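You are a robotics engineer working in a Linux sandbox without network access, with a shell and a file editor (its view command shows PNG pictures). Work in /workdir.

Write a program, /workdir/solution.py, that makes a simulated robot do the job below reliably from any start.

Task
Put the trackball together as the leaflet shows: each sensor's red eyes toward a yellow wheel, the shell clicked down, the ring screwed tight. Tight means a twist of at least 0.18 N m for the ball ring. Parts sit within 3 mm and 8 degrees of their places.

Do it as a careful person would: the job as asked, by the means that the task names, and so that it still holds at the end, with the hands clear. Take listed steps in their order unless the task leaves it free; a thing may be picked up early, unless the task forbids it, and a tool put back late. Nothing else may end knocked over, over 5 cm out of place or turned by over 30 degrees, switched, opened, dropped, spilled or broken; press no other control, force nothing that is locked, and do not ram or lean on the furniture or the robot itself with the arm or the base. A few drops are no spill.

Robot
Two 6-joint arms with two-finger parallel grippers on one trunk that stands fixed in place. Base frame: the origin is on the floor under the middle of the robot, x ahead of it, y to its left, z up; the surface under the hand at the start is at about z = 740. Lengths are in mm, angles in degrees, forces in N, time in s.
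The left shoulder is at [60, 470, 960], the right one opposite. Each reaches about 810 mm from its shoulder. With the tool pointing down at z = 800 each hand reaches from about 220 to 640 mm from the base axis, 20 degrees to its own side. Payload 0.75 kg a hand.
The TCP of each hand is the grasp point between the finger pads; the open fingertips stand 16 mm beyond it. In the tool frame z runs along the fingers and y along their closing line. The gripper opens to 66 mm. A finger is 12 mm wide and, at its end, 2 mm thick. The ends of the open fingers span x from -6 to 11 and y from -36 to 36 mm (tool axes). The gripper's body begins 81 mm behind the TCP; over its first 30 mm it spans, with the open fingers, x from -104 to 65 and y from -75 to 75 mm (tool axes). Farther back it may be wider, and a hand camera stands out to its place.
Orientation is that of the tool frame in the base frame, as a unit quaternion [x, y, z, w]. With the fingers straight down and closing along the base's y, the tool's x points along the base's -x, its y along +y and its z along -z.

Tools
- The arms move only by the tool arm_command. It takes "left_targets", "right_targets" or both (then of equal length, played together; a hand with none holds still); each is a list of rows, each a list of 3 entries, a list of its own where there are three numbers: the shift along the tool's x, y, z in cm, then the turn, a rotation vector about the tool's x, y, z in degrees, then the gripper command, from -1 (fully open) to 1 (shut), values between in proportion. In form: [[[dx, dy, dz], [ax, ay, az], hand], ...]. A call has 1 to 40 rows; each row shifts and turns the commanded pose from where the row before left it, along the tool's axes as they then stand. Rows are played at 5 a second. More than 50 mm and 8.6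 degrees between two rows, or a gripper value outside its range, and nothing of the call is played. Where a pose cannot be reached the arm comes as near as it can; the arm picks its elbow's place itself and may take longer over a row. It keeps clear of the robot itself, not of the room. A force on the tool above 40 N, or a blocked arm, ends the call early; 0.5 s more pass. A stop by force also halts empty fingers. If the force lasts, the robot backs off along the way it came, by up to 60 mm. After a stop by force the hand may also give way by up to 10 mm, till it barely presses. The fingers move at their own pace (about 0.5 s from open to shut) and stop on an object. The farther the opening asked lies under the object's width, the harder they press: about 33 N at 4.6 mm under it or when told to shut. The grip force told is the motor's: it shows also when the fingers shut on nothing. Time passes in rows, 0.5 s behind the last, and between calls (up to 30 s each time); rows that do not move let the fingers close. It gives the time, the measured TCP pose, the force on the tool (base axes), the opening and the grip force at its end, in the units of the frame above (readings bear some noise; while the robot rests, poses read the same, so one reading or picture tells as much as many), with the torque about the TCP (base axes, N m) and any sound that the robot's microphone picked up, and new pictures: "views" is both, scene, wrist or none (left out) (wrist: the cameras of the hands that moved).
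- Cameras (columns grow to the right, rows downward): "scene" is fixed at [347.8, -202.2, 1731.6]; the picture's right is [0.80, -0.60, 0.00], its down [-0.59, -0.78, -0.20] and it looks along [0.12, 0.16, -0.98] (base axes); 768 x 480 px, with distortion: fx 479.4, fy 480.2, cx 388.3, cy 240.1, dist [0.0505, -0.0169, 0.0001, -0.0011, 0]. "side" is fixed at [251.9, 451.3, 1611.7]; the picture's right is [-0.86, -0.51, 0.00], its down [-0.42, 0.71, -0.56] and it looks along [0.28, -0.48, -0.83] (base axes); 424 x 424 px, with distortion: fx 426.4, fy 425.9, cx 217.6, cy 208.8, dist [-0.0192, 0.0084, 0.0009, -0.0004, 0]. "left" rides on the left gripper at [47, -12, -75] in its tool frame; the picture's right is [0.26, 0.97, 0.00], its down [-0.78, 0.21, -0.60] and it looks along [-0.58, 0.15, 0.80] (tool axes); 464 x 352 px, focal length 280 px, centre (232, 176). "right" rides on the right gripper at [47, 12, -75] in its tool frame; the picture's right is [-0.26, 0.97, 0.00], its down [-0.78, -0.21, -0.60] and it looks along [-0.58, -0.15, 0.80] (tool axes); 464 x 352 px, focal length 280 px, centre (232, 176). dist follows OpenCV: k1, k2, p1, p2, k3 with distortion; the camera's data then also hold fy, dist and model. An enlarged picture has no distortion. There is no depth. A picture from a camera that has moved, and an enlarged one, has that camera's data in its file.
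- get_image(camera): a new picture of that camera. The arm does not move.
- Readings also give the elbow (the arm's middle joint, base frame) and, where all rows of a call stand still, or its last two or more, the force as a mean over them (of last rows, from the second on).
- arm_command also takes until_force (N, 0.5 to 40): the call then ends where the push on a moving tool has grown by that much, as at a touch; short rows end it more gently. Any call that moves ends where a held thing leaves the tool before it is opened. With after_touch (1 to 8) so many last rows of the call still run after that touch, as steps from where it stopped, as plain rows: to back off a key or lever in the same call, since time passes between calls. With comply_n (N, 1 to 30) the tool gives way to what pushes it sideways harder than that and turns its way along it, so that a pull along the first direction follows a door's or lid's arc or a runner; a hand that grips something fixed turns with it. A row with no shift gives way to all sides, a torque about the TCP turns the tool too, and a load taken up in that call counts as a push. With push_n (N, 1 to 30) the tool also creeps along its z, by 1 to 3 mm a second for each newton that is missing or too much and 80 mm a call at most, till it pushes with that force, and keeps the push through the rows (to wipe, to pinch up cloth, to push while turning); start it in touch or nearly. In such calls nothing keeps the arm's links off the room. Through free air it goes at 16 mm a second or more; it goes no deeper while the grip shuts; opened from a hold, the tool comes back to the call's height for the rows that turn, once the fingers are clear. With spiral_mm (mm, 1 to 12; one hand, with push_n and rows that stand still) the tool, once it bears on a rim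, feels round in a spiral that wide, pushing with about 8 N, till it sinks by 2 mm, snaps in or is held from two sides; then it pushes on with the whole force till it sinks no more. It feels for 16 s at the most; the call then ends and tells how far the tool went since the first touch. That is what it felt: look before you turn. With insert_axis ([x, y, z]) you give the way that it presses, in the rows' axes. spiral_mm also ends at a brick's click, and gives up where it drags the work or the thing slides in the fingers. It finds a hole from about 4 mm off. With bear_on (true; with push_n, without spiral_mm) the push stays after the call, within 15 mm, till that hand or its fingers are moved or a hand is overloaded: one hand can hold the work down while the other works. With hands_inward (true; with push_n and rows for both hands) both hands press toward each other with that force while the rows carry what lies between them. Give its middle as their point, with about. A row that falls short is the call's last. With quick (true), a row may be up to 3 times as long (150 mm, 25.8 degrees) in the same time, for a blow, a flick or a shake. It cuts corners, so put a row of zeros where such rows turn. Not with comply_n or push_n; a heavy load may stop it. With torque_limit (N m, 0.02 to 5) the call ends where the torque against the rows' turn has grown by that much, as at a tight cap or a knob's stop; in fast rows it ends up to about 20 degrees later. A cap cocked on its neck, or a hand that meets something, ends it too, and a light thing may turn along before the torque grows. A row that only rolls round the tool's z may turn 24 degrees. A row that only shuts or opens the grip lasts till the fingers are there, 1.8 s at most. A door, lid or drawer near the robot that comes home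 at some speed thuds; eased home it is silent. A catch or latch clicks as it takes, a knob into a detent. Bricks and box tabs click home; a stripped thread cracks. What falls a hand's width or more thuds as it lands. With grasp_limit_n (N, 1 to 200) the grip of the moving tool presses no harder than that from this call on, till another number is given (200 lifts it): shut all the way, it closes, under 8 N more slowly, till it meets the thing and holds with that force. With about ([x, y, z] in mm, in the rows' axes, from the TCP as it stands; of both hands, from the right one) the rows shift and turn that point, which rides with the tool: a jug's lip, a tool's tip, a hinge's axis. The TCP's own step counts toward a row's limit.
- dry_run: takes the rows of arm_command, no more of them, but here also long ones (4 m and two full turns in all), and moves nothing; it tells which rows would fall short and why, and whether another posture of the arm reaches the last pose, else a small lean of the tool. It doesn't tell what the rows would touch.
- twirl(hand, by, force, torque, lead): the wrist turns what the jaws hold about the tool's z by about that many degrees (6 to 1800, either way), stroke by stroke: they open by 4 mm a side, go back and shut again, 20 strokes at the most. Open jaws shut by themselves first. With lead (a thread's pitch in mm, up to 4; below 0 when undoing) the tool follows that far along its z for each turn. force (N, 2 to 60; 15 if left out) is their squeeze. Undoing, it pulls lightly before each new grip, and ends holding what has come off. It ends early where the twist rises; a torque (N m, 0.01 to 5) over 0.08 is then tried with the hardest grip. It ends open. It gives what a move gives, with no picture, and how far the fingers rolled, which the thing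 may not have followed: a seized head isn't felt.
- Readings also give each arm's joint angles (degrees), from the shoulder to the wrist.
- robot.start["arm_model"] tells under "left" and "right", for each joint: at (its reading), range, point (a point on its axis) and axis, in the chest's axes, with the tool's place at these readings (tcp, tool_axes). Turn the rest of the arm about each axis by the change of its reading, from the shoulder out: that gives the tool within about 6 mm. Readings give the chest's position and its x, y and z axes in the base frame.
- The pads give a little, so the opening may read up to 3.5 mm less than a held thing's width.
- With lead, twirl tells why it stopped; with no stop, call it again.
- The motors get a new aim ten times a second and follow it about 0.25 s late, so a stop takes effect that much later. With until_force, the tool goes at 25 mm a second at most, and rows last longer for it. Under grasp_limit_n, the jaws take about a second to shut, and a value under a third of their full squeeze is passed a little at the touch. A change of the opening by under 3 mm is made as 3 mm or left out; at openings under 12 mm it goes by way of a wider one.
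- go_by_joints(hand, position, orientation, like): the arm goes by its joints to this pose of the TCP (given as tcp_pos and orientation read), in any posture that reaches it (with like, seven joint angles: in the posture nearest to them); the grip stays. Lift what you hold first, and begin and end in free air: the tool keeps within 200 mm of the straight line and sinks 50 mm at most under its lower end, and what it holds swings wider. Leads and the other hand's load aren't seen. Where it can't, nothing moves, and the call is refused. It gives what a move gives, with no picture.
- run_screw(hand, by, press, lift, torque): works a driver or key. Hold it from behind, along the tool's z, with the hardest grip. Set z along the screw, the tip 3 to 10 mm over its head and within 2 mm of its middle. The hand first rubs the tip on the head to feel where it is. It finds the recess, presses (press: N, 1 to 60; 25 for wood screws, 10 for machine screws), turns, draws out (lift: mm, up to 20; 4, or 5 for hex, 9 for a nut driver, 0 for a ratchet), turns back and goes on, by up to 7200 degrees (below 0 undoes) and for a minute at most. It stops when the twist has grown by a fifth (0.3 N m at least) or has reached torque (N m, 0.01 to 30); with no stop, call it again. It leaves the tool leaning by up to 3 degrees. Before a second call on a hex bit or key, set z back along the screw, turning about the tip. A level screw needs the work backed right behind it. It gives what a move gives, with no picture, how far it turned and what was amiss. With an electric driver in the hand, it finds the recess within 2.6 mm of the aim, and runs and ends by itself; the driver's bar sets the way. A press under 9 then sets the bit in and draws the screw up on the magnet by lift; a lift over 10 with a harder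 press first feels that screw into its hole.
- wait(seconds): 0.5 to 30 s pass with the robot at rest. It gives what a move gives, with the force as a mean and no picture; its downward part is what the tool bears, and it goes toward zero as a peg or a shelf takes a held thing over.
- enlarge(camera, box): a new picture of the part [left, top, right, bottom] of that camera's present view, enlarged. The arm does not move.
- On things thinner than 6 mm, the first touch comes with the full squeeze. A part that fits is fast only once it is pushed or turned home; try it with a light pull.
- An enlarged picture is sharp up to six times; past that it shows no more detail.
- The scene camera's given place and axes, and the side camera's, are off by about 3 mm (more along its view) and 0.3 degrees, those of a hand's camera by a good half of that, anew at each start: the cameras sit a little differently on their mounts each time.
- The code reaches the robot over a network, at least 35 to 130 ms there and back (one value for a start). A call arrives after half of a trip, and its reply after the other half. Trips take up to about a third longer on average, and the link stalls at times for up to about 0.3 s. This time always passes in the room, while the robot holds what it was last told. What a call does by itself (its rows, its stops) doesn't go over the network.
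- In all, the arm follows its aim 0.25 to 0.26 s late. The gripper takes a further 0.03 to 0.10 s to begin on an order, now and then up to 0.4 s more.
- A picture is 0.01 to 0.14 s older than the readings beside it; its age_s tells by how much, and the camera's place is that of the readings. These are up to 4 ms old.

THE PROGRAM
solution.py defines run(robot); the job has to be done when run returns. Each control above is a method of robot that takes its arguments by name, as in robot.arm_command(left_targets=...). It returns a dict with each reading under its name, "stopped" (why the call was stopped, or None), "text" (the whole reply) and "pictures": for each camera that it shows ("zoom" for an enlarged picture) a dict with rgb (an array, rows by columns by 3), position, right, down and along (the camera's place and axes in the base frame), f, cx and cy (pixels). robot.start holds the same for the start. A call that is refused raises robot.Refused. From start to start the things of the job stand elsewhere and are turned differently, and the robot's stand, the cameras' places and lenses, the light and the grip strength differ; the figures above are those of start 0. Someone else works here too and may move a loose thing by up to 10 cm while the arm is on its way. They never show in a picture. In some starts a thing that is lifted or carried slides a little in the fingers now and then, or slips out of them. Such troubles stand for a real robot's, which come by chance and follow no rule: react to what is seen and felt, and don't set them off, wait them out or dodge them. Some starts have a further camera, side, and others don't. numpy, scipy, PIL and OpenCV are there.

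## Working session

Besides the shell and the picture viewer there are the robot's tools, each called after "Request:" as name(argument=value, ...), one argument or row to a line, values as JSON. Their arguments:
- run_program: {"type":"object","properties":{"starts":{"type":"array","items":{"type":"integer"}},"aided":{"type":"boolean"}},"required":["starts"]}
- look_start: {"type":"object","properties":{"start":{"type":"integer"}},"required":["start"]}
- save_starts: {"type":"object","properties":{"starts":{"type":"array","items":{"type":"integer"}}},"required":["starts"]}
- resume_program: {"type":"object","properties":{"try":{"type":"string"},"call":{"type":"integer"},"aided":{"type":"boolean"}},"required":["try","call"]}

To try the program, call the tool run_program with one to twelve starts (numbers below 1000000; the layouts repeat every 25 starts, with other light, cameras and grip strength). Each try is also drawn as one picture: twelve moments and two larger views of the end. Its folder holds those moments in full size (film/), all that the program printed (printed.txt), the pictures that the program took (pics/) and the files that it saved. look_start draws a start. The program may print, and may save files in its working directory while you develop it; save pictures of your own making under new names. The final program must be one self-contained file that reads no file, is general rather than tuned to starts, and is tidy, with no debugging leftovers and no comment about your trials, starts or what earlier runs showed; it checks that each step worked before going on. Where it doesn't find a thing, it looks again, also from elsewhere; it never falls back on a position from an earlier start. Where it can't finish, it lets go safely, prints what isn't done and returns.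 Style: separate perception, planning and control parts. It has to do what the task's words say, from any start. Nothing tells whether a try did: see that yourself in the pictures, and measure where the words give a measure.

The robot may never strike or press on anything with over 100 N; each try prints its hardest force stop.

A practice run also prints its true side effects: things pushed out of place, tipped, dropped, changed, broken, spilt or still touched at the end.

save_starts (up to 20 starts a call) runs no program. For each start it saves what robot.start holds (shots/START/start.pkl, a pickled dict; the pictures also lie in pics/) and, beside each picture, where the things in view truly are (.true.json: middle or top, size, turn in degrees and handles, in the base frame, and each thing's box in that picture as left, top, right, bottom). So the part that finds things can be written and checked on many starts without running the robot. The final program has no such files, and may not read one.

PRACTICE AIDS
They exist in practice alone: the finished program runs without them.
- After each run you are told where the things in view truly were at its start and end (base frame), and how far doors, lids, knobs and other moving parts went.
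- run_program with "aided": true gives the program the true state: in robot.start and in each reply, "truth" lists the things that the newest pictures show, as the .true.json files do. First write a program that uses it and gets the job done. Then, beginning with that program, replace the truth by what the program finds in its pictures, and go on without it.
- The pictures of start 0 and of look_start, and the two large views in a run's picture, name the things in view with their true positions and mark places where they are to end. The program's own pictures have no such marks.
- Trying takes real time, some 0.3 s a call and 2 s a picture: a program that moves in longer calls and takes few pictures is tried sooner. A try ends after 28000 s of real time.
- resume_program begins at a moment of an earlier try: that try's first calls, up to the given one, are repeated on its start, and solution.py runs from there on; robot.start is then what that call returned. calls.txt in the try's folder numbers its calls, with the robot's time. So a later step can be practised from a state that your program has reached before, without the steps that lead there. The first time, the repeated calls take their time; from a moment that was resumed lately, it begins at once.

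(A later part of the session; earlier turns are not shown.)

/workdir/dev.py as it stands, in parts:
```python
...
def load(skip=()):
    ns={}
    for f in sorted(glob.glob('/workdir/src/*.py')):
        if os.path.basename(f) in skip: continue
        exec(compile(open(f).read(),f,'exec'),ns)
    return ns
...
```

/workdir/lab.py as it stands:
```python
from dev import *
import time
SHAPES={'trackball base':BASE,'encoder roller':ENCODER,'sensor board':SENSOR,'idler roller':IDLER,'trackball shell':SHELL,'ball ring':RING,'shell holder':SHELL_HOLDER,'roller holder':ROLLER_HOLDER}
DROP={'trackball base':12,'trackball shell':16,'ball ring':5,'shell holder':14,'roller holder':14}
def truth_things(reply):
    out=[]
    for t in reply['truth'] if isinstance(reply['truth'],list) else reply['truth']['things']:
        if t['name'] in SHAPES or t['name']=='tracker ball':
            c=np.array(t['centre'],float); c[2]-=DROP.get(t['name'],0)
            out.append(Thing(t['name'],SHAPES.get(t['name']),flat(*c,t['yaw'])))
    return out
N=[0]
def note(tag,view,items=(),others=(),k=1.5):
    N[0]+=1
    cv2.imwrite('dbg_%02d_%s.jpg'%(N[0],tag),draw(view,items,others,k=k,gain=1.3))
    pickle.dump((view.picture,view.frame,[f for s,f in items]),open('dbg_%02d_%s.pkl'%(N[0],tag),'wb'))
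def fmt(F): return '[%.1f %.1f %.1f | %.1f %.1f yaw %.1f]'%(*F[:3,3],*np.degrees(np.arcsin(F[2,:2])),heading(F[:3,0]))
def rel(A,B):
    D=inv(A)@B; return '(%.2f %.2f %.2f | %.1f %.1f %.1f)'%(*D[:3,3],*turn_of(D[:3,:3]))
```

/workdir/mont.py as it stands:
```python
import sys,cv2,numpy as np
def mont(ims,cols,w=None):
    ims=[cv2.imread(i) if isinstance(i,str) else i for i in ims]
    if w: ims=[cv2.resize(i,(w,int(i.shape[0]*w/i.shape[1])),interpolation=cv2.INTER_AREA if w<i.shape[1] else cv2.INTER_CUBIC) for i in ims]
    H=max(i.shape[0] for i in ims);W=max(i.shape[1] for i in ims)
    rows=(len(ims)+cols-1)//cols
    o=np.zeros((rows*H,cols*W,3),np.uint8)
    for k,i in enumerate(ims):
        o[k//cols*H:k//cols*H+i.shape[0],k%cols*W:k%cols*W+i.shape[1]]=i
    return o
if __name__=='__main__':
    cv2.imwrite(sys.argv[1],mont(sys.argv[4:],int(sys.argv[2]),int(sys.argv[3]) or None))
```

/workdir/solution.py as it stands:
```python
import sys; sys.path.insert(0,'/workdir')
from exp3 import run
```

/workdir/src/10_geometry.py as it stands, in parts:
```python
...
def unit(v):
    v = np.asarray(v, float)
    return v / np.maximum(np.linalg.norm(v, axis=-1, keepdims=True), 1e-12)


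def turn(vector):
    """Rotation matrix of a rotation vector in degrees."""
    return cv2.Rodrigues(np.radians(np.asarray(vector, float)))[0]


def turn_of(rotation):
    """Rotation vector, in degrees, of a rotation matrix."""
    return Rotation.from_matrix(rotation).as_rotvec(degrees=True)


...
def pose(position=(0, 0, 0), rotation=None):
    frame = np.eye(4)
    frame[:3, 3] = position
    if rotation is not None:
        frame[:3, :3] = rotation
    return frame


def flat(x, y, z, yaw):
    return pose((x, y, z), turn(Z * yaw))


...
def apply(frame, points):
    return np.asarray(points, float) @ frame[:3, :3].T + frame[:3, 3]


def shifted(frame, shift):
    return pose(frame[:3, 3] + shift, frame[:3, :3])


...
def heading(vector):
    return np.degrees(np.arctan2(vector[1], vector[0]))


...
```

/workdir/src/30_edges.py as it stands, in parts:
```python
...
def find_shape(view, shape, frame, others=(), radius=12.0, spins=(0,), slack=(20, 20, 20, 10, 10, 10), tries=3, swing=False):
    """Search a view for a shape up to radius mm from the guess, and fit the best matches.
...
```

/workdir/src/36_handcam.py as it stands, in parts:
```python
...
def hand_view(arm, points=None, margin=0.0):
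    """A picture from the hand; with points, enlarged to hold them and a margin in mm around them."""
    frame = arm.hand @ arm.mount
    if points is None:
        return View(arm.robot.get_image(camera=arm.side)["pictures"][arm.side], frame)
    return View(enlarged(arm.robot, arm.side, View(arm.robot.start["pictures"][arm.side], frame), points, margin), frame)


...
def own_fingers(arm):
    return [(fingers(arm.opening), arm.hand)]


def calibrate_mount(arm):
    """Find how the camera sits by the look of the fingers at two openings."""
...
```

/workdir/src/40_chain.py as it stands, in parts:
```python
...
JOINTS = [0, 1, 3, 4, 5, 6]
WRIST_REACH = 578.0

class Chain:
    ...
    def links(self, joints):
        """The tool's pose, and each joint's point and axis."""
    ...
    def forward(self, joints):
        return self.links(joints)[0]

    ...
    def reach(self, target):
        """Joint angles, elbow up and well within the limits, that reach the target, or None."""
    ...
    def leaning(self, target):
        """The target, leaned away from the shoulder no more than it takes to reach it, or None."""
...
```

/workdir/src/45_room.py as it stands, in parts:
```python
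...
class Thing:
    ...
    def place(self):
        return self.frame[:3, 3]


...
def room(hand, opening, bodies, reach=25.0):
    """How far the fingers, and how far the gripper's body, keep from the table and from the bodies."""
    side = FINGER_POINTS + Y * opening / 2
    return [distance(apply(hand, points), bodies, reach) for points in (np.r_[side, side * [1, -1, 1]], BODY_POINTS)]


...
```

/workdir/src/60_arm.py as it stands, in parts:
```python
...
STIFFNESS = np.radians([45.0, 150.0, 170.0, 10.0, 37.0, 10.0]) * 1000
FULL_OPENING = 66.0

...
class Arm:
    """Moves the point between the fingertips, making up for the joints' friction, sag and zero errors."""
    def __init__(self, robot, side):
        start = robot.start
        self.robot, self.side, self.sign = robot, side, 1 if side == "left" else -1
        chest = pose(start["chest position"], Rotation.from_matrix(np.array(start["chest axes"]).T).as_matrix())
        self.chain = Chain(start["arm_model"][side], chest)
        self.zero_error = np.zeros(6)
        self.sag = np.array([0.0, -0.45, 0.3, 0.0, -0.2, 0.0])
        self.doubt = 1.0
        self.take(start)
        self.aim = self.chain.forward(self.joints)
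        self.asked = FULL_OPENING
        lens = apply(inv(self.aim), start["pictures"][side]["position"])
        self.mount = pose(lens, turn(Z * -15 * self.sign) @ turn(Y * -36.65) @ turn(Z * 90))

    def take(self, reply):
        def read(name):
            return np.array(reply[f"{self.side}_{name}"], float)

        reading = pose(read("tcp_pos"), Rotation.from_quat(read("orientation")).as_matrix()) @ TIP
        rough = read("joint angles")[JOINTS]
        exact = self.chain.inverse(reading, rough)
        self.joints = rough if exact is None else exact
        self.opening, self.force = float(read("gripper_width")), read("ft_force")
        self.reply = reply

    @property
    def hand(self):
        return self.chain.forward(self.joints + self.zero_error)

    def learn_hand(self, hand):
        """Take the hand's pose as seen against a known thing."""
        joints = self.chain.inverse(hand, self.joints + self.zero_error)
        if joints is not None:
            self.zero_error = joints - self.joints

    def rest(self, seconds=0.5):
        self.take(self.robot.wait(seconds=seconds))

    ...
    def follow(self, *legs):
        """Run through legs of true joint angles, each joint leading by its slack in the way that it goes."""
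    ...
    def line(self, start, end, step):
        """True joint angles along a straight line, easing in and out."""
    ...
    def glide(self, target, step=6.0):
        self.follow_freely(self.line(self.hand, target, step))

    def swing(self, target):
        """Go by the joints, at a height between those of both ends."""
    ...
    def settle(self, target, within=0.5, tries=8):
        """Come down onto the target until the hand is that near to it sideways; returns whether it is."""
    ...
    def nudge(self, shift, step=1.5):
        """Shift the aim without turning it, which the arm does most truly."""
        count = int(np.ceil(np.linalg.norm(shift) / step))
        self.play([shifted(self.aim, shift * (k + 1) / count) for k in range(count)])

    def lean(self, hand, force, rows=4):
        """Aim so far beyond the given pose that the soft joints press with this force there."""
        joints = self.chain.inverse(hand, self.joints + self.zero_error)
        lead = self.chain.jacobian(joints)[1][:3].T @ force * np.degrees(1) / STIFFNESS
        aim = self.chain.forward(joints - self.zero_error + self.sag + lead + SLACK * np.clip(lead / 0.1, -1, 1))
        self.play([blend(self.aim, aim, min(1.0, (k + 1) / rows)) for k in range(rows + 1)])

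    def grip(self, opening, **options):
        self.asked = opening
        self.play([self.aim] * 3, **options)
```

View /workdir/v/a.png

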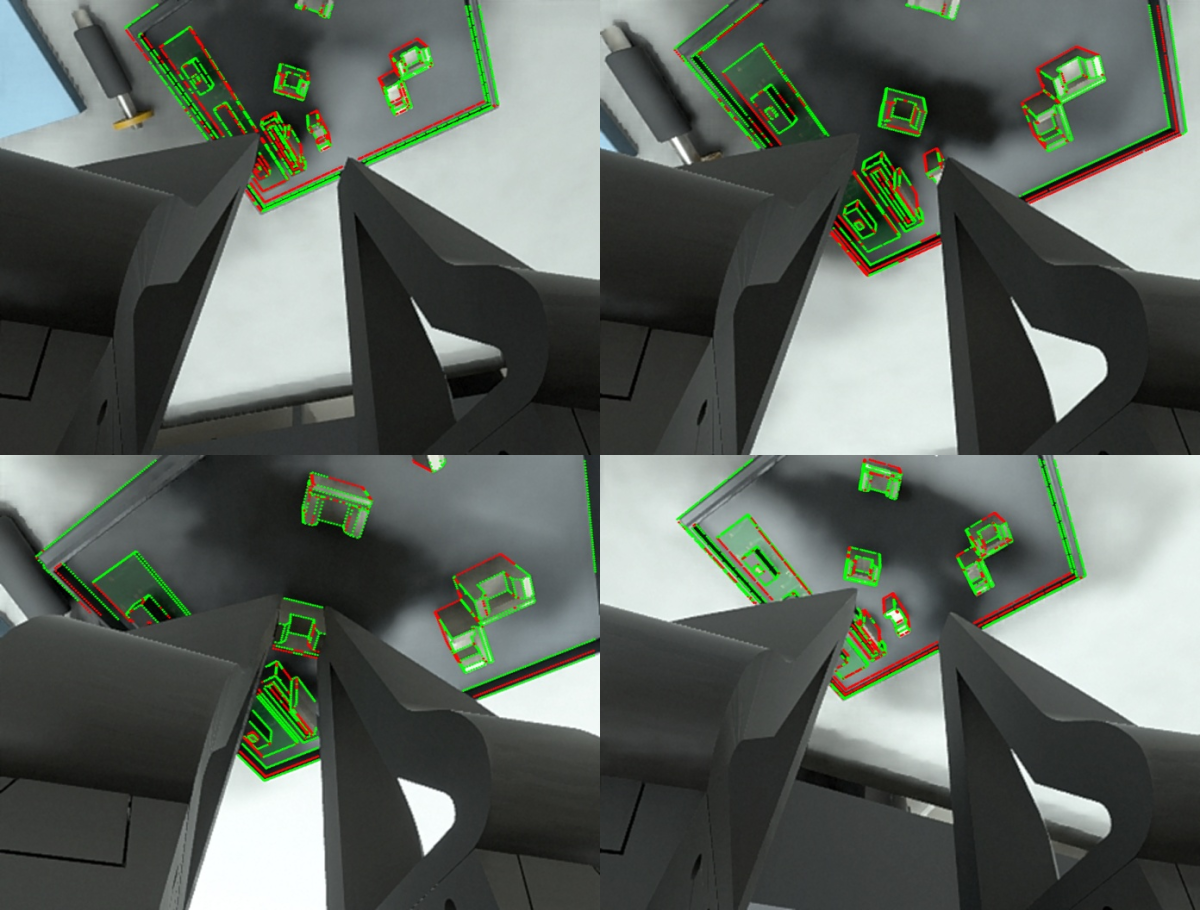

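```bash
cd /workdir
python3 - <<'E'
p='src/60_arm.py'; s=open(p).read()
a=s.index('    def learn_hand'); b=s.index('    def rest(')
s=s[:a]+'''    def learn_errors(self, seen, known, doubt):
        """Revise the joints' zero errors by a thing seen at one pose and known, within doubt, to be at another.

        Returns the seen pose as the revised hand has it.
        """
        held = inv(self.hand) @ seen
        drift = ZERO_DRIFT * min(1.0, 0.15 + np.abs(self.joints - self.learnt_at).max() / 40)
        self.zero_spread += np.diag(drift ** 2)
        _, points, axes = self.chain.links(self.joints + self.zero_error)
        effect = np.r_[np.radians(np.cross(axes, seen[:3, 3] - points)).T, axes.T]
        miss = np.r_[known[:3, 3] - seen[:3, 3], turn_of(known[:3, :3] @ seen[:3, :3].T)]
        gain = self.zero_spread @ effect.T @ np.linalg.inv(effect @ self.zero_spread @ effect.T + np.diag(np.square(doubt)))
        self.zero_error = self.zero_error + gain @ miss
        self.zero_spread -= gain @ effect @ self.zero_spread
        self.learnt_at = self.joints
        return self.hand @ held

'''+s[b:]
s=s.replace('''        self.zero_error = np.zeros(6)
''','''        self.zero_error, self.zero_spread = np.zeros(6), np.diag(ZERO_SPREAD ** 2)
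''').replace('''        self.aim = self.chain.forward(self.joints)
        self.asked''','''        self.aim, self.learnt_at = self.chain.forward(self.joints), self.joints
        self.asked''').replace('''FULL_OPENING = 66.0''','''ZERO_SPREAD = np.array([0.7, 0.7, 1.0, 1.5, 2.0, 2.0])
ZERO_DRIFT = np.array([0.1, 0.15, 0.15, 0.3, 0.3, 0.3])
FULL_OPENING = 66.0''')
s=s.replace('''        self.reply = reply
''','''        self.reply = reply
        if 'heard' in reply['text'] or 'ound' in reply['text']: print('   SOUND', [l for l in reply['text'].splitlines() if 'heard' in l or 'ound' in l][:2])  #dev
''')
open(p,'w').write(s)
E
cat > exp3.py <<'E'
from lab import *
def upright(frame):
    side = unit(np.cross(Z, frame[:3, 0]))
    return pose(frame[:3, 3], np.array([frame[:3, 0], side, np.cross(frame[:3, 0], side)]).T)
def see_base(arm,base,first,tag='base',oth=()):
    view=hand_view(arm,apply(base.frame,BASE.corners),25 if first else 5)
    oth=own_fingers(arm)+list(oth)
    fit=find_shape(view,BASE,base.frame,oth,radius=28 if first else 8,spins=(-4,0,4) if first else (0,),swing=first)
    note(tag,view,[(BASE,fit.frame)],oth)
    level=base.frame if first else flat(*fit.frame[:2,3],TABLE,heading(fit.frame[:3,0]))
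    print(tag,'%.2f'%fit.score,rel(base.frame,fit.frame),end=' ')
    base.frame=arm.learn_errors(fit.frame,level,(4,4,.6,.25,.25,.6) if first else (99,99,.6,.25,.25,99)); print(fmt(base.frame),arm.zero_error)
def see(arm,t,radius,tag,oth=(),spins=(0,),slack=(20,20,20,10,10,10)):
    view=hand_view(arm,apply(t.frame,t.shape.corners),radius+4); oth=own_fingers(arm)+list(oth)
    fit=find_shape(view,t.shape,t.frame,oth,radius=radius,spins=spins,slack=slack)
    note(tag,view,[(t.shape,fit.frame)],oth); print(tag,'%.2f'%fit.score,fit.count,rel(t.frame,fit.frame),'sd',fit.spread[:3]); t.frame=fit.frame
def move_base(L,base,bodies,goal):
    best=None
    for seat,xs in [(IDLER_SEAT,(16.3,-16.3))]+[(s,(24.8,)) for s in ENCODER_SEATS]:
        for x,flip,tilt in itertools.product(xs,(0,180),range(0,50,5)):
            g=seat@pose((x,0,-6),turn(Z*flip)@turn(Y*-tilt)@DOWN)
            h=base.frame@g
            if L.chain.reach(h) is None or L.chain.reach(shifted(h,50*Z)) is None: continue
            f,b=room(h,26,bodies+[base.body])
            if f<1.5 or b<10: continue
            c=tilt+np.linalg.norm(g[:2,3])*.3
            if best is None or c<best[0]: best=(c,g,tilt,f,b)
    c,g,tilt,f,b=best
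    L.grip(26)
    L.swing(L.chain.leaning(shifted(base.frame@g,80*Z))); see_base(L,base,True)
    L.glide(shifted(base.frame@g,20*Z)); see_base(L,base,False)
    L.glide(base.frame@g,3); L.grip(0); print('width',L.opening)
    hold=inv(L.hand)@base.frame
    L.glide(shifted(L.hand,40*Z),4)
    L.glide(shifted(goal,40*Z)@inv(hold),8); L.glide(shifted(goal,-1*Z)@inv(hold),3)
    base.frame=flat(*(L.hand@hold)[:2,3],TABLE,heading((L.hand@hold)[:3,0])); L.grip(26); L.glide(shifted(L.hand,50*Z)); see_base(L,base,False)
def grasps(t):
    if t.shape is SENSOR:
        for flip,pitch in itertools.product((0,180),(0,-8,8,-16,16,-24,24)):
            yield abs(pitch)+flip/100,np.eye(4),pose((0,0,5),turn(Y*pitch)@turn(Z*flip)@DOWN)@pose(Z*4)
        return
    middle=4.75 if t.shape is ENCODER else 0
    for flip,pitch,roll,depth in itertools.product((0,180),(0,-10,10,-20,20),(0,-10,10,-20,20),(4.5,3)):
        yield abs(pitch)+abs(roll)+(4.5-depth)*8,pose(rotation=turn(X*roll)),pose((middle,0,0),turn(Y*pitch)@turn(Z*flip)@DOWN)@pose(Z*depth)
def fit_part(L,t,seat,base,bodies,fitted,off=(0,0,0)):
    sensor=t.shape is SENSOR; width=24 if sensor else 12; tag=t.name[:3]
    up=(lambda F:F) if sensor else upright
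    inbase=lambda:[base.body]+[(s,base.frame@f) for s,f in fitted]
    for c,r,g in sorted(grasps(t),key=lambda x:x[0]):
        h=up(t.frame)@r@g; p=base.frame@seat@g
        if any(L.chain.reach(x) is None for x in (h,shifted(h,40*Z),p,shifted(p,40*Z))): continue
        a,b=room(h,width+12,bodies+inbase()),room(p,width+6,bodies+inbase())
        if min(a[0],b[0])>1 and min(a[1],b[1])>10: break
    else: print('no grasp'); return
    print('==',t.name,'cost',c,np.round(a+b,1))
    L.grip(width+12)
    G=lambda:up(t.frame)@r@g
    L.swing(L.chain.leaning(shifted(G(),70*Z))); L.glide(shifted(G(),35*Z)); see(L,t,15,tag+'1',bodies,spins=(-6,0,6))
    L.glide(shifted(G(),14*Z),4); see(L,t,4,tag+'2',bodies)
    L.glide(G(),2); print(' at',rel(G(),L.hand)); t.frame=up(t.frame)@r; L.grip(0); print(' width',L.opening,L.reply['left_grip_force'])
    hold=inv(L.hand)@t.frame; hold[1,3]=0
    L.glide(shifted(L.hand,40*Z),3); t.frame=L.hand@hold; see(L,t,4,tag+'h',slack=(5,5,5,5,5,5)); hold=inv(L.hand)@t.frame; print(' hold',rel(inv(g),hold))
    L.glide(L.chain.leaning(shifted(L.hand,30*Z)))
    def P(up_by):
        S=base.frame@seat@pose(off); H=S@inv(hold)
        if not sensor: H=S@pose(rotation=turn(X*-np.degrees(np.arcsin((inv(S)@H)[2,1])*np.sign((inv(S)@H)[1,1]))))@inv(hold)
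        return shifted(H,Z*up_by)
    L.swing(P(60)); L.glide(P(25)); see_base(L,base,False,tag+'b1',[(t.shape,L.hand@hold)]+inbase()[1:])
    L.glide(P(14),3); t.frame=L.hand@hold; see(L,t,3,tag+'h2',slack=(5,5,5,5,5,5)); hold=inv(L.hand)@t.frame
    see_base(L,base,False,tag+'b2',[(t.shape,L.hand@hold)]+inbase()[1:])
    ok=L.settle(P(10.5),tries=12); print(' settled',ok,rel(base.frame@seat,L.hand@hold))
    for i in range(5):
        L.nudge(-3*Z,.6); print('   ',rel(base.frame@seat,L.hand@hold),L.force)
    t.frame=L.hand@hold; see(L,t,3,tag+'h3',slack=(5,5,5,5,5,5))
    L.grip(width+6); L.glide(shifted(L.hand,30*Z),3); fitted.append((t.shape,seat))
    see_base(L,base,False,tag+'b3',inbase()[1:]); t.frame=base.frame@seat; see(L,t,5,tag+'end',[base.body]); L.glide(shifted(L.hand,40*Z))
def run(robot):
    L=Arm(robot,'left'); R=Arm(robot,'right')
    R.swing(pose([250,-450,980],DOWN)); 
    calibrate_mount(L)
    L.swing(pose([250,450,980],DOWN))
    T=truth_things(robot.get_image(camera='scene')); base=[t for t in T if t.shape is BASE][0]
    T=[t for t in T if t.shape not in (None,BASE)]
    move_base(L,base,[t.body for t in T],flat(310,20,TABLE,-130))
    fitted=[]
    for shape,seat in [(ENCODER,ENCODER_SEATS[0]),(ENCODER,ENCODER_SEATS[1]),(IDLER,IDLER_SEAT),(SENSOR,SENSOR_SEATS[0]),(SENSOR,SENSOR_SEATS[1])]:
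        t=[t for t in T if t.shape is shape][0]; T.remove(t)
        if shape is ENCODER and t.place[2]<750: t.frame=t.frame@pose(rotation=turn(Y*6))
        fit_part(L,t,seat,base,[x.body for x in T],fitted)
    L.swing(pose([250,450,980],DOWN))
E
```

```text
(no output)
```

Request:
run_program(
  starts=[20],
  aided=true,
)

```text
start 20: the program crashed; ended at 40 s after 17 calls; force stops 1, the hardest at 40 N; side effects: tb base is still touched; picture: runs/022_start20/film.png
truly, at the start (base frame, mm): trackball base middle [439.0, 23.0, 752.0], turned -171.0 degrees; encoder roller middle [469.0, 116.0, 748.0], turned -2.0 degrees; sensor board middle [577.0, 166.0, 762.0], turned -93.0 degrees; encoder roller middle [552.0, 396.0, 748.0], turned -52.0 degrees; sensor board middle [503.0, 170.0, 762.0], turned -93.0 degrees; idler roller middle [520.0, 234.0, 756.0], turned -75.0 degrees; tracker ball middle [544.0, -283.0, 773.0], turned -102.0 degrees; trackball shell middle [497.0, -147.0, 766.0], turned -15.0 degrees; ball ring middle [454.0, -308.0, 753.0], turned 167.0 degrees; shell holder middle [524.0, -205.0, 754.0], turned -102.0 degrees; roller holder middle [548.0, 220.0, 754.0], turned -93.0 degrees
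truly, at the end (base frame, mm): trackball base middle [327.0, 33.0, 754.0], turned -131.0 degrees; encoder roller middle [470.0, 128.0, 748.0], turned -12.0 degrees; sensor board middle [577.0, 166.0, 762.0], turned -93.0 degrees; encoder roller middle [552.0, 396.0, 748.0], turned -52.0 degrees; sensor board middle [503.0, 170.0, 762.0], turned -93.0 degrees; idler roller middle [520.0, 234.0, 756.0], turned -75.0 degrees; tracker ball middle [544.0, -283.0, 773.0], turned -102.0 degrees; trackball shell middle [497.0, -147.0, 766.0], turned -15.0 degrees; ball ring middle [454.0, -308.0, 753.0], turned 167.0 degrees; roller holder middle [548.0, 220.0, 754.0], turned -93.0 degrees; shell holder middle [524.0, -205.0, 754.0], turned -102.0 degrees
base 0.65 (2.99 5.88 0.11 | 2.4 3.1 -1.4) [428.2 30.6 740.5 | -0.2 0.2 yaw -171.0] [-0.92  0.27 -0.74  1.32  3.79  0.31]
base 0.66 (-2.18 0.69 -0.87 | -0.8 -1.8 0.1) [432.7 28.3 740.1 | 0.7 -0.2 yaw -171.0] [-0.7   0.19 -0.63  0.72  3.04  0.68]
width 12.4
Traceback (most recent call last):
  File "/workdir/exp3.py", line 84, in run
    move_base(L,base,[t.body for t in T],flat(310,20,TABLE,-130))
    ~~~~~~~~~^^^^^^^^^^^^^^^^^^^^^^^^^^^^^^^^^^^^^^^^^^^^^^^^^^^^
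  File "/workdir/exp3.py", line 35, in move_base
    L.glide(shifted(goal,40*Z)@inv(hold),8); L.glide(shifted(goal,-1*Z)@inv(hold),3)
    ~~~~~~~^^^^^^^^^^^^^^^^^^^^^^^^^^^^^^^^
  File "/workdir/src/60_arm.py", line 117, in glide
    self.follow_freely(self.line(self.hand, target, step))
    ~~~~~~~~~~~~~~~~~~^^^^^^^^^^^^^^^^^^^^^^^^^^^^^^^^^^^^
  File "/workdir/src/60_arm.py", line 100, in follow_freely
    short, moved = self.follow(*legs)
                   ~~~~~~~~~~~^^^^^^^
  File "/workdir/src/60_arm.py", line 95, in follow
    self.play(aims + aims[-1:])
    ~~~~~~~~~^^^^^^^^^^^^^^^^^^
  File "/workdir/src/60_arm.py", line 81, in play
    raise Setback(f"the {self.side} arm was stopped: {self.reply['stopped']}")
Setback: the left arm was stopped: stopped in row 18 (left hand): the force on the tool passed its limit at 40 N (the readings are from after the stop); the commanded pose is now the measured one
```

```bash
cd /workdir; cat > exp4.py <<'E'
from exp3 import *
def run(robot):
    L=Arm(robot,'left'); R=Arm(robot,'right')
    R.swing(pose([250,-450,980],DOWN)); 
    calibrate_mount(L)
    T=truth_things(robot.get_image(camera='scene')); base=[t for t in T if t.shape is BASE][0]
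    print(robot.start['truth'][0] if isinstance(robot.start['truth'],list) else robot.start['truth'])
    g=IDLER_SEAT@pose((16.3,0,-6),turn(Z*180)@DOWN)
    if L.chain.reach(base.frame@g) is None: g=g@pose(rotation=turn(Z*180))
    L.grip(26)
    L.swing(L.chain.leaning(shifted(base.frame@g,80*Z))); see_base(L,base,True)
    L.glide(shifted(base.frame@g,20*Z)); see_base(L,base,False)
    L.glide(base.frame@g,3); L.grip(0); H=L.hand
    def tell(tag):
        L.rest(); b=[t for t in robot.get_image(camera='side')['truth'] if t['name']=='trackball base']
        print(tag,(L.hand[:3,3]-H[:3,3]).round(1),turn_of(L.hand[:3,:3]@H[:3,:3].T).round(1),L.reply['left_mean force'],b and (b[0]['centre'],b[0]['yaw'],b[0]['tilt']))
    tell('held')
    for F in (4,8,12,16,20,0):
        L.lean(H,Z*F); tell('up %d'%F)
    e=unit([60-H[0,3],470-H[1,3],0])
    for F in (4,8,12,16,20,24):
        L.lean(H,e*F); tell('in %d'%F)
    L.lean(L.hand,e*0); tell('relax'); L.grip(26); L.glide(shifted(L.hand,50*Z))
E
sed -i 's/exp3/exp4/' solution.py
```

```text
(no output)
```

Request:
run_program(
  starts=[20],
  aided=true,
)

```text
start 20: the program ran to its end; ended at 70 s after 57 calls; force stops 0; side effects: none; picture: runs/023_start20/film.png
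truly, at the start (base frame, mm): trackball base middle [439.0, 23.0, 752.0], turned -171.0 degrees; encoder roller middle [469.0, 116.0, 748.0], turned -2.0 degrees; sensor board middle [577.0, 166.0, 762.0], turned -93.0 degrees; encoder roller middle [552.0, 396.0, 748.0], turned -52.0 degrees; sensor board middle [503.0, 170.0, 762.0], turned -93.0 degrees; idler roller middle [520.0, 234.0, 756.0], turned -75.0 degrees; tracker ball middle [544.0, -283.0, 773.0], turned -102.0 degrees; trackball shell middle [497.0, -147.0, 766.0], turned -15.0 degrees; ball ring middle [454.0, -308.0, 753.0], turned 167.0 degrees; shell holder middle [524.0, -205.0, 754.0], turned -102.0 degrees; roller holder middle [548.0, 220.0, 754.0], turned -93.0 degrees
truly, at the end (base frame, mm): trackball base middle [424.0, 40.0, 752.0], turned -168.0 degrees; encoder roller middle [469.0, 123.0, 748.0], turned -7.0 degrees; sensor board middle [577.0, 166.0, 762.0], turned -93.0 degrees; encoder roller middle [552.0, 396.0, 748.0], turned -52.0 degrees; sensor board middle [503.0, 170.0, 762.0], turned -93.0 degrees; idler roller middle [520.0, 234.0, 756.0], turned -75.0 degrees; tracker ball middle [544.0, -283.0, 773.0], turned -102.0 degrees; trackball shell middle [497.0, -147.0, 766.0], turned -15.0 degrees; ball ring middle [454.0, -308.0, 753.0], turned 167.0 degrees; roller holder middle [548.0, 220.0, 754.0], turned -93.0 degrees; shell holder middle [524.0, -205.0, 754.0], turned -102.0 degrees; trackball leaflet middle [799.0, -92.0, 873.0], turned -96.0 degrees
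{'name': 'trackball base', 'centre': [439.0, 23.0, 752.0], 'size': [110.0, 135.0, 24.0], 'yaw': -171.0, 'tilt': 0, 'foot_top_z': [740.0, 763.0]}
base 0.65 (2.99 5.37 0.11 | 2.0 2.9 -1.6) [429.1 29.5 740.4 | -0.2 0.2 yaw -171.0] [-0.9   0.26 -0.66  1.28  3.33  0.49]
base 0.69 (-2.02 0.60 -0.55 | -0.3 -1.8 0.0) [432.7 27.9 740.1 | 0.8 -0.0 yaw -171.0] [-0.61  0.21 -0.59  0.54  2.84  0.98]
held [0. 0. 0.] [ 0. -0.  0.] [-9.82, 9.69, 2.98] ([439.0, 23.0, 752.0], -171.0, 0)
up 4 [ 0.3 -0.3  0.7] [-0.  -0.1  0. ] [6.91, -7.63, -11.3] ([439.0, 23.0, 752.0], -171.0, 0)
up 8 [ 0.5 -0.5  2. ] [-0.1 -0.1 -0. ] [1.14, -1.49, -14.07] ([439.0, 22.0, 753.0], -171.0, 0)
up 12 [ 2.4 -2.6  6.5] [-0.5 -0.3 -0. ] [2.24, -1.98, -15.92] ([441.0, 20.0, 758.0], -171.0, 1)
up 16 [ 4.6 -6.2  6.9] [-1.4 -0.9  0.1] [19.7, -22.33, -19.85] ([443.0, 16.0, 759.0], -171.0, 2)
up 20 [ 4.7 -6.5 10.4] [-1.4 -0.9  0.1] [17.65, -20.43, -22.08] ([444.0, 16.0, 762.0], -171.0, 2)
up 0 [-1.  -0.1  0.4] [-0.1  0.1 -0. ] [-6.78, 7.64, -1.72] ([438.0, 23.0, 752.0], -171.0, 0)
in 4 [-1.1 -0.2  0.3] [ 0.   0.1 -0. ] [1.98, -3.12, 3.63] ([438.0, 23.0, 752.0], -171.0, 0)
in 8 [-3.5  1.7  0.4] [ 0.6  0.7 -0.2] [7.09, -8.09, 4.91] ([436.0, 25.0, 752.0], -171.0, 0)
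in 12 [-6.3  4.6  0.4] [ 1.3  1.4 -0.2] [12.81, -15.3, 6.33] ([434.0, 28.0, 752.0], -171.0, 0)
in 16 [-11.   10.    0.1] [ 2.6  2.7 -0. ] [9.21, -11.9, 9.51] ([430.0, 32.0, 752.0], -170.0, 0)
in 20 [-14.9  14.   -1.1] [ 3.6  3.5 -0.1] [10.78, -12.95, 10.96] ([427.0, 36.0, 752.0], -170.0, 0)
in 24 [-20.   19.1  -2.3] [4.8 4.7 0.1] [13.43, -16.43, 12.83] ([424.0, 40.0, 752.0], -168.0, 0)
relax [-20.1  19.5  -2.1] [4.8 4.8 0.1] [-1.6, 3.36, -1.07] ([424.0, 40.0, 752.0], -168.0, 0)
```

```bash
cd /workdir
python3 - <<'E'
p='exp3.py'; s=open(p).read()
s=s.replace('''    L.glide(shifted(L.hand,40*Z),4)
    L.glide(shifted(goal,40*Z)@inv(hold),8); L.glide(shifted(goal,-1*Z)@inv(hold),3)
''','''    goal=shifted(base.frame,[goal[0,3]-base.place[0],goal[1,3]-base.place[1],0]); H=L.hand
    L.follow(L.line(L.hand,goal@inv(hold),5)); print('drag',rel(goal@inv(hold),L.hand),L.force); L.lean(L.hand,0*Z)
''')
open(p,'w').write(s)
E
sed -i 's/exp4/exp3/' solution.py
```

```text
(no output)
```

Request:
run_program(
  starts=[20],
  aided=true,
)

```text
start 20: the program ran to its end; ended at 290 s after 158 calls; force stops 0; side effects: none; picture: runs/024_start20/film.png
truly, at the start (base frame, mm): trackball base middle [439.0, 23.0, 752.0], turned -171.0 degrees; encoder roller middle [469.0, 116.0, 748.0], turned -2.0 degrees; sensor board middle [577.0, 166.0, 762.0], turned -93.0 degrees; encoder roller middle [552.0, 396.0, 748.0], turned -52.0 degrees; sensor board middle [503.0, 170.0, 762.0], turned -93.0 degrees; idler roller middle [520.0, 234.0, 756.0], turned -75.0 degrees; tracker ball middle [544.0, -283.0, 773.0], turned -102.0 degrees; trackball shell middle [497.0, -147.0, 766.0], turned -15.0 degrees; ball ring middle [454.0, -308.0, 753.0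], turned 167.0 degrees; shell holder middle [524.0, -205.0, 754.0], turned -102.0 degrees; roller holder middle [548.0, 220.0, 754.0], turned -93.0 degrees
truly, at the end (base frame, mm): trackball base middle [337.0, 27.0, 752.0], turned -168.0 degrees; encoder roller middle [357.0, -4.0, 760.0], turned -168.0 degrees; sensor board middle [577.0, 166.0, 762.0], turned -93.0 degrees; encoder roller middle [315.0, 23.0, 760.0], turned -78.0 degrees; sensor board middle [309.0, 52.0, 760.0], turned -78.0 degrees; idler roller middle [352.0, 33.0, 760.0], turned 147.0 degrees; tracker ball middle [544.0, -283.0, 773.0], turned -102.0 degrees; trackball shell middle [497.0, -147.0, 766.0], turned -15.0 degrees; ball ring middle [454.0, -308.0, 753.0], turned 167.0 degrees; shell holder middle [524.0, -205.0, 754.0], turned -102.0 degrees; roller holder middle [548.0, 220.0, 754.0], turned -93.0 degrees
8 0.31]
== idler roller cost 0.0 [11.5 25.   3.8 25. ]
idl1 0.72 230 (-3.51 1.98 -3.34 | 2.6 -0.0 -1.1) sd [0.15 0.25 0.8 ]
idl2 0.72 224 (-0.15 -0.43 0.39 | 0.3 0.3 0.0) sd [0.1  0.15 0.4 ]
 at (-2.81 -0.45 -4.41 | -0.1 -0.6 -0.2)
 width 10.6 33.0
idlh 0.65 143 (0.99 0.22 -0.20 | 0.9 6.3 1.0) sd [0.1  0.15 0.44]
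 hold (-1.53 0.22 -4.01 | 0.9 6.7 0.8)
idlb1 0.76 (1.14 -3.28 0.03 | 0.5 0.0 0.1) [336.5 31.0 740.0 | 0.0 0.1 yaw -168.4] [-0.67  0.4  -0.61 -0.62  1.96  0.77]
idlh2 0.59 133 (0.01 -0.10 0.33 | -0.4 -0.1 -0.1) sd [0.22 0.09 0.4 ]
idlb2 0.74 (-0.16 -0.05 -0.50 | -0.0 0.0 0.0) [336.6 31.2 739.8 | -0.0 0.1 yaw -168.3] [-0.67  0.36 -0.59 -0.62  2.    0.8 ]
 settled True (0.54 0.09 9.73 | 0.6 0.0 -0.1)
    (0.20 0.35 8.32 | 0.5 0.1 -0.1) [-0.7  1.3  2.3]
    (0.79 0.27 4.51 | 0.6 0.0 -0.1) [-0.6  2.2  2.2]
    (0.68 0.47 2.40 | 0.7 0.1 -0.1) [-0.8  0.8  2.8]
    (0.69 0.48 0.90 | 0.7 0.1 -0.1) [ 0.5 -1.6  5.8]
    (0.72 0.62 -0.21 | 0.7 0.1 -0.1) [-0.6  1.   7.6]
idlh3 0.59 133 (-1.33 -0.00 0.56 | 0.4 -1.1 -0.2) sd [0.25 0.11 0.39]
idlb3 0.77 (0.00 0.03 0.38 | -0.0 0.3 0.1) [336.2 31.2 740.1 | -0.2 0.0 yaw -168.2] [-0.67  0.37 -0.58 -0.55  2.04  0.75]
idlend 0.89 163 (-1.08 0.12 -0.12 | 1.3 0.9 -0.4) sd [0.3  0.12 0.56]
no grasp
== sensor board cost 0.0 [23.  25.   5.1 25. ]
sen1 0.83 366 (-5.38 -1.24 -5.07 | -0.4 1.1 -0.7) sd [0.03 0.14 0.48]
sen2 0.74 329 (0.40 -0.24 1.19 | 0.1 -2.0 -0.2) sd [0.02 0.11 0.27]
 at (-0.64 0.50 0.61 | -0.1 -0.0 0.1)
 width 22.8 33.4
senh 0.78 231 (0.45 0.66 -0.40 | 2.3 1.2 1.2) sd [0.06 0.23 0.45]
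 hold (-0.17 0.66 0.31 | 2.4 1.3 1.4)
senb1 0.71 (0.43 4.08 -0.97 | -0.1 -1.2 -0.5) [339.4 27.3 740.0 | 0.4 0.0 yaw -169.4] [-0.73  0.3  -0.61 -1.17  1.86  0.37]
senh2 0.86 259 (-0.99 -0.27 1.03 | -1.2 2.0 -0.7) sd [0.06 0.12 0.26]
senb2 0.73 (-0.10 -0.24 0.28 | -0.2 0.9 0.2) [338.7 27.1 740.1 | -0.3 -0.1 yaw -168.9] [-0.71  0.33 -0.63 -0.94  1.87  0.51]
 settled True (-0.08 -0.25 9.97 | -0.1 0.1 0.0)
    (-0.65 -0.19 7.40 | -0.2 0.3 0.0) [-3.9  4.   2.3]
    (0.77 0.12 5.63 | 0.0 -0.1 0.0) [-1.4  2.1  2.9]
    (1.40 -0.07 2.41 | -0.1 -0.2 0.1) [-0.9  1.5  3.2]
    (1.17 0.05 -0.78 | -0.0 -0.0 0.2) [-2.1  2.   2.1]
    (1.39 0.10 -1.29 | -0.0 -0.0 0.2) [-2.   3.5  6. ]
senh3 0.75 228 (-0.13 0.10 0.68 | 0.6 -1.3 0.3) sd [0.07 0.12 0.23]
senb3 0.72 (-0.53 -0.05 0.10 | -0.1 -0.0 0.1) [338.9 27.0 740.1 | -0.2 -0.1 yaw -168.6] [-0.69  0.33 -0.61 -0.84  1.83  0.67]
senend 0.88 236 (0.21 0.07 -0.37 | 0.3 3.4 -0.2) sd [0.05 0.12 0.23]
```

```bash
cd /workdir; head -42 runs/024_start20/printed.txt | cut -c1-150; cd runs/024_start20; python3 ../../mont.py ../../v/a.png 4 380 dbg_0[4-9]*.jpg dbg_1[0-2]*.jpg dbg_3[35]*.jpg dbg_38*.jpg; ls dbg*jpg | tr '\n' ' '
```

```text
base 0.67 (2.97 5.96 0.16 | 2.5 3.1 -1.5) [427.9 31.0 740.6 | -0.2 0.3 yaw -171.0] [-0.92  0.28 -0.74  1.31  3.87  0.34]
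base 0.68 (-2.19 0.89 -0.90 | -0.7 -1.9 0.0) [432.6 28.7 740.1 | 0.7 -0.2 yaw -171.1] [-0.71  0.21 -0.65  0.65  3.16  0.65]
width 12.4
drag (9.90 -20.94 -1.22 | 0.5 0.6 -2.1) [10.5 -6.3 -6.1]
base 0.65 (0.11 -0.57 0.73 | -0.3 0.1 1.4) [330.4 31.5 740.2 | -0.0 -0.2 yaw -167.5] [-0.72  0.21 -0.54  0.75  2.93  0.63]
== encoder roller cost 0.0 [ 2.5 25.   6.  25. ]
enc1 0.81 355 (-5.14 4.00 -2.93 | -8.6 1.5 0.4) sd [0.06 0.07 0.41]
enc2 0.79 343 (0.73 -0.12 0.14 | -1.2 -0.1 -0.1) sd [0.06 0.04 0.26]
 at (0.20 0.65 -0.81 | -0.2 0.0 -0.1)
 width 10.6 32.9
ench 0.75 329 (0.63 0.34 0.50 | -1.0 -0.5 0.1) sd [0.05 0.05 0.2 ]
 hold (-0.33 0.33 0.02 | -1.0 -0.2 0.0)
encb1 0.74 (0.38 0.82 1.63 | -0.1 -1.4 -0.3) [334.3 30.2 740.4 | 0.5 -0.1 yaw -168.1] [-0.68  0.38 -0.6  -0.1   2.35  0.72]
ench2 0.69 301 (-0.26 -0.01 0.51 | -0.3 1.1 0.1) sd [0.06 0.05 0.18]
encb2 0.75 (-0.33 0.02 -0.30 | -0.3 0.5 -0.1) [335.0 29.5 740.1 | 0.0 -0.2 yaw -168.2] [-0.68  0.38 -0.63 -0.05  2.19  0.69]
 settled True (-0.32 0.13 10.41 | -1.3 0.2 -0.4)
    (-0.40 -0.29 8.11 | -1.4 0.2 -0.3) [-5.4  8.5  1.9]
    (-0.12 1.30 5.56 | -1.1 -0.0 -0.4) [-4.6  6.3  2.9]
    (-0.02 0.26 1.09 | -1.5 0.0 -0.4) [-6.7  9.5  1.7]
    (0.04 0.89 -0.13 | -1.4 -0.1 -0.4) [-6.2  7.7  2.4]
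    (0.21 0.76 -1.63 | -1.4 -0.1 -0.4) [-7.9 12.3  6.7]
ench3 0.73 307 (-0.05 -0.12 0.23 | 0.5 0.2 0.2) sd [0.07 0.05 0.2 ]
encb3 0.76 (-0.00 0.04 0.04 | 0.2 -0.0 0.1) [335.1 29.3 740.1 | 0.0 -0.1 yaw -168.2] [-0.69  0.39 -0.63 -0.06  2.15  0.68]
encend 0.77 328 (0.10 0.47 -1.85 | -2.2 0.4 -0.1) sd [0.07 0.06 0.27]
== encoder roller cost 0.0 [ 2.5 25.   6.  25. ]
enc1 0.86 379 (-5.26 0.88 -6.21 | 1.6 0.3 -0.6) sd [0.08 0.04 0.42]
enc2 0.83 348 (0.43 0.15 0.63 | 1.3 0.4 0.2) sd [0.06 0.04 0.23]
 at (-0.62 -1.29 -0.42 | -0.1 -0.0 0.0)
 width 10.6 32.5
ench 0.80 347 (0.40 0.41 0.61 | 0.7 -0.1 -0.3) sd [0.06 0.04 0.2 ]
 hold (-0.70 0.41 0.15 | 0.7 -0.0 -0.3)
encb1 0.80 (-0.75 2.18 -0.42 | -0.2 -0.7 0.0) [338.4 26.9 740.1 | 0.3 -0.1 yaw -168.3] [-0.69  0.37 -0.66 -0.46  1.91  0.67]
ench2 0.72 312 (0.00 -0.12 0.19 | 0.1 0.1 0.2) sd [0.05 0.06 0.2 ]
encb2 0.78 (0.23 -0.03 -0.28 | 0.0 0.0 -0.2) [338.6 26.9 739.9 | 0.2 -0.0 yaw -168.5] [-0.68  0.36 -0.66 -0.57  1.86  0.67]
 settled True (0.51 0.24 10.94 | 0.9 -0.3 0.0)
    (0.01 0.23 8.94 | 0.9 -0.3 0.0) [-0.5  0.3  2.7]
    (0.21 0.20 5.83 | 0.9 -0.3 0.0) [-0.4  0.7  3.3]
    (0.44 0.36 2.72 | 0.9 -0.3 0.0) [ 0.2 -0.4  2.3]
    (0.42 0.26 0.71 | 0.9 -0.3 0.0) [-1.7  2.4  2. ]
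    (0.72 0.21 -1.50 | 0.9 -0.3 0.0) [-0.2  1.5  6.4]
ench3 0.70 303 (0.16 0.10 -0.32 | 2.7 -0.0 0.2) sd [0.06 0.07 0.21]
encb3 0.79 (-0.19 -0.34 0.52 | -0.2 0.2 0.0) [338.7 27.0 740.3 | -0.0 -0.1 yaw -168.5] [-0.68  0.37 -0.64 -0.54  1.79  0.68]
dbg_01_base.jpg dbg_02_base.jpg dbg_03_base.jpg dbg_04_enc1.jpg dbg_05_enc2.jpg dbg_06_ench.jpg dbg_07_encb1.jpg dbg_08_ench2.jpg dbg_09_encb2.jpg dbg_10_ench3.jpg dbg_11_encb3.jpg dbg_12_encend.jpg dbg_13_enc1.jpg dbg_14_enc2.jpg dbg_15_ench.jpg dbg_16_encb1.jpg dbg_17_ench2.jpg dbg_18_encb2.jpg dbg_19_ench3.jpg dbg_20_encb3.jpg dbg_21_encend.jpg dbg_22_idl1.jpg dbg_23_idl2.jpg dbg_24_idlh.jpg dbg_25_idlb1.jpg dbg_26_idlh2.jpg dbg_27_idlb2.jpg dbg_28_idlh3.jpg dbg_29_idlb3.jpg dbg_30_idlend.jpg dbg_31_sen1.jpg dbg_32_sen2.jpg dbg_33_senh.jpg dbg_34_senb1.jpg dbg_35_senh2.jpg dbg_36_senb2.jpg dbg_37_senh3.jpg dbg_38_senb3.jpg dbg_39_senend.jpg 
```

View /workdir/v/a.png

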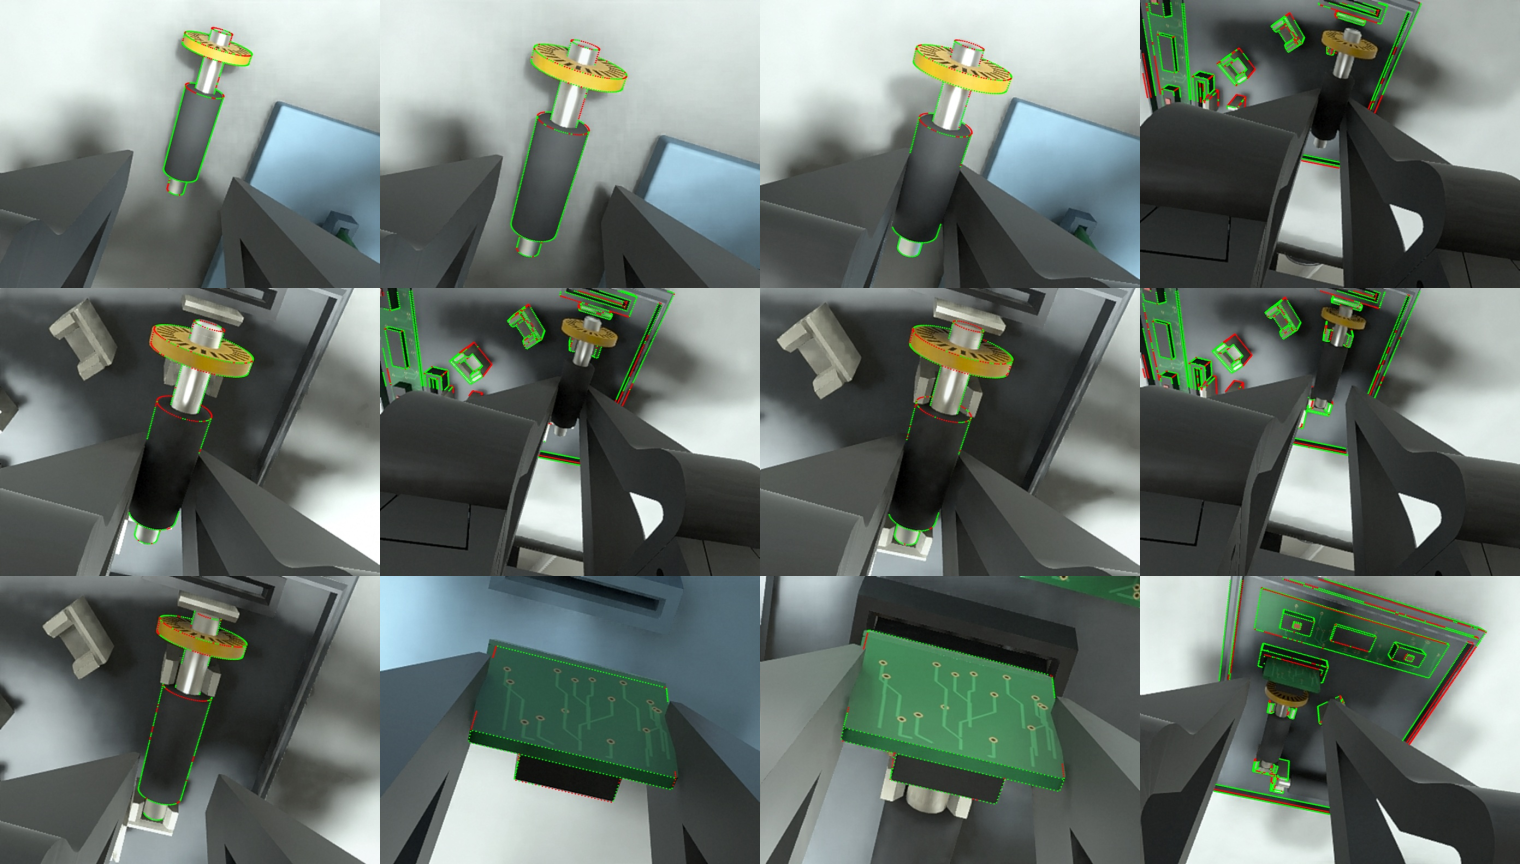

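```bash
cd /workdir
sed -i 's/^WRIST_REACH = 578.0/WRIST_REACH = 592.0/' src/40_chain.py
cat >> lab.py <<'E'
class Proxy:
    def __init__(s,robot,start): s._r=robot; s.start=start; s.n=0; s.Refused=robot.Refused
    def __getattr__(s,k):
        f=getattr(s._r,k)
        def g(**kw): s.n+=1; return f(**kw)
        return g
def save_ckpt(name,robot,arms,extra):
    robot.wait(seconds=0.5)
    pickle.dump((robot.start,robot.n,[{k:v for k,v in a.__dict__.items() if k not in('robot','chain')} for a in arms],extra),open(f'/workdir/ckpt_{name}.pkl','wb')); print('CKPT',name,'call',robot.n)
def load_ckpt(name,robot):
    start,n,ds,extra=pickle.load(open(f'/workdir/ckpt_{name}.pkl','rb')); robot=Proxy(robot,start); robot.n=n; arms=[]
    for d in ds: a=Arm(robot,d['side']); a.__dict__.update(d); arms.append(a)
    return robot,arms,extra
E
python3 - <<'E'
p='exp3.py'; s=open(p).read()
s=s.replace('''        for flip,pitch in itertools.product((0,180),(0,-8,8,-16,16,-24,24)):
            yield abs(pitch)+flip/100,np.eye(4),''','''        for flip,pitch,roll in itertools.product((0,180),(0,-8,8,-16,16,-24,24),(0,-6,6)):
            yield abs(pitch)+abs(roll)+flip/100,pose(rotation=turn(X*roll)),''')
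s=s.replace("def run(robot):\n","def run(robot):\n    robot=Proxy(robot,robot.start)\n").replace('flat(310,20,TABLE,-130)','flat(275,20,TABLE,-130)')
s=s.replace("    T=[t for t in T if t.shape not in (None,BASE)]\n","    T=[t for t in T if t.shape not in (None,BASE,ROLLER_HOLDER)]+[Thing('rh',ROLLER_HOLDER,flat(548,220,740,-93))]\n")
s+="    save_ckpt('a',robot,[L,R],base.frame)\n"
open(p,'w').write(s)
E
```

```text
(no output)
```

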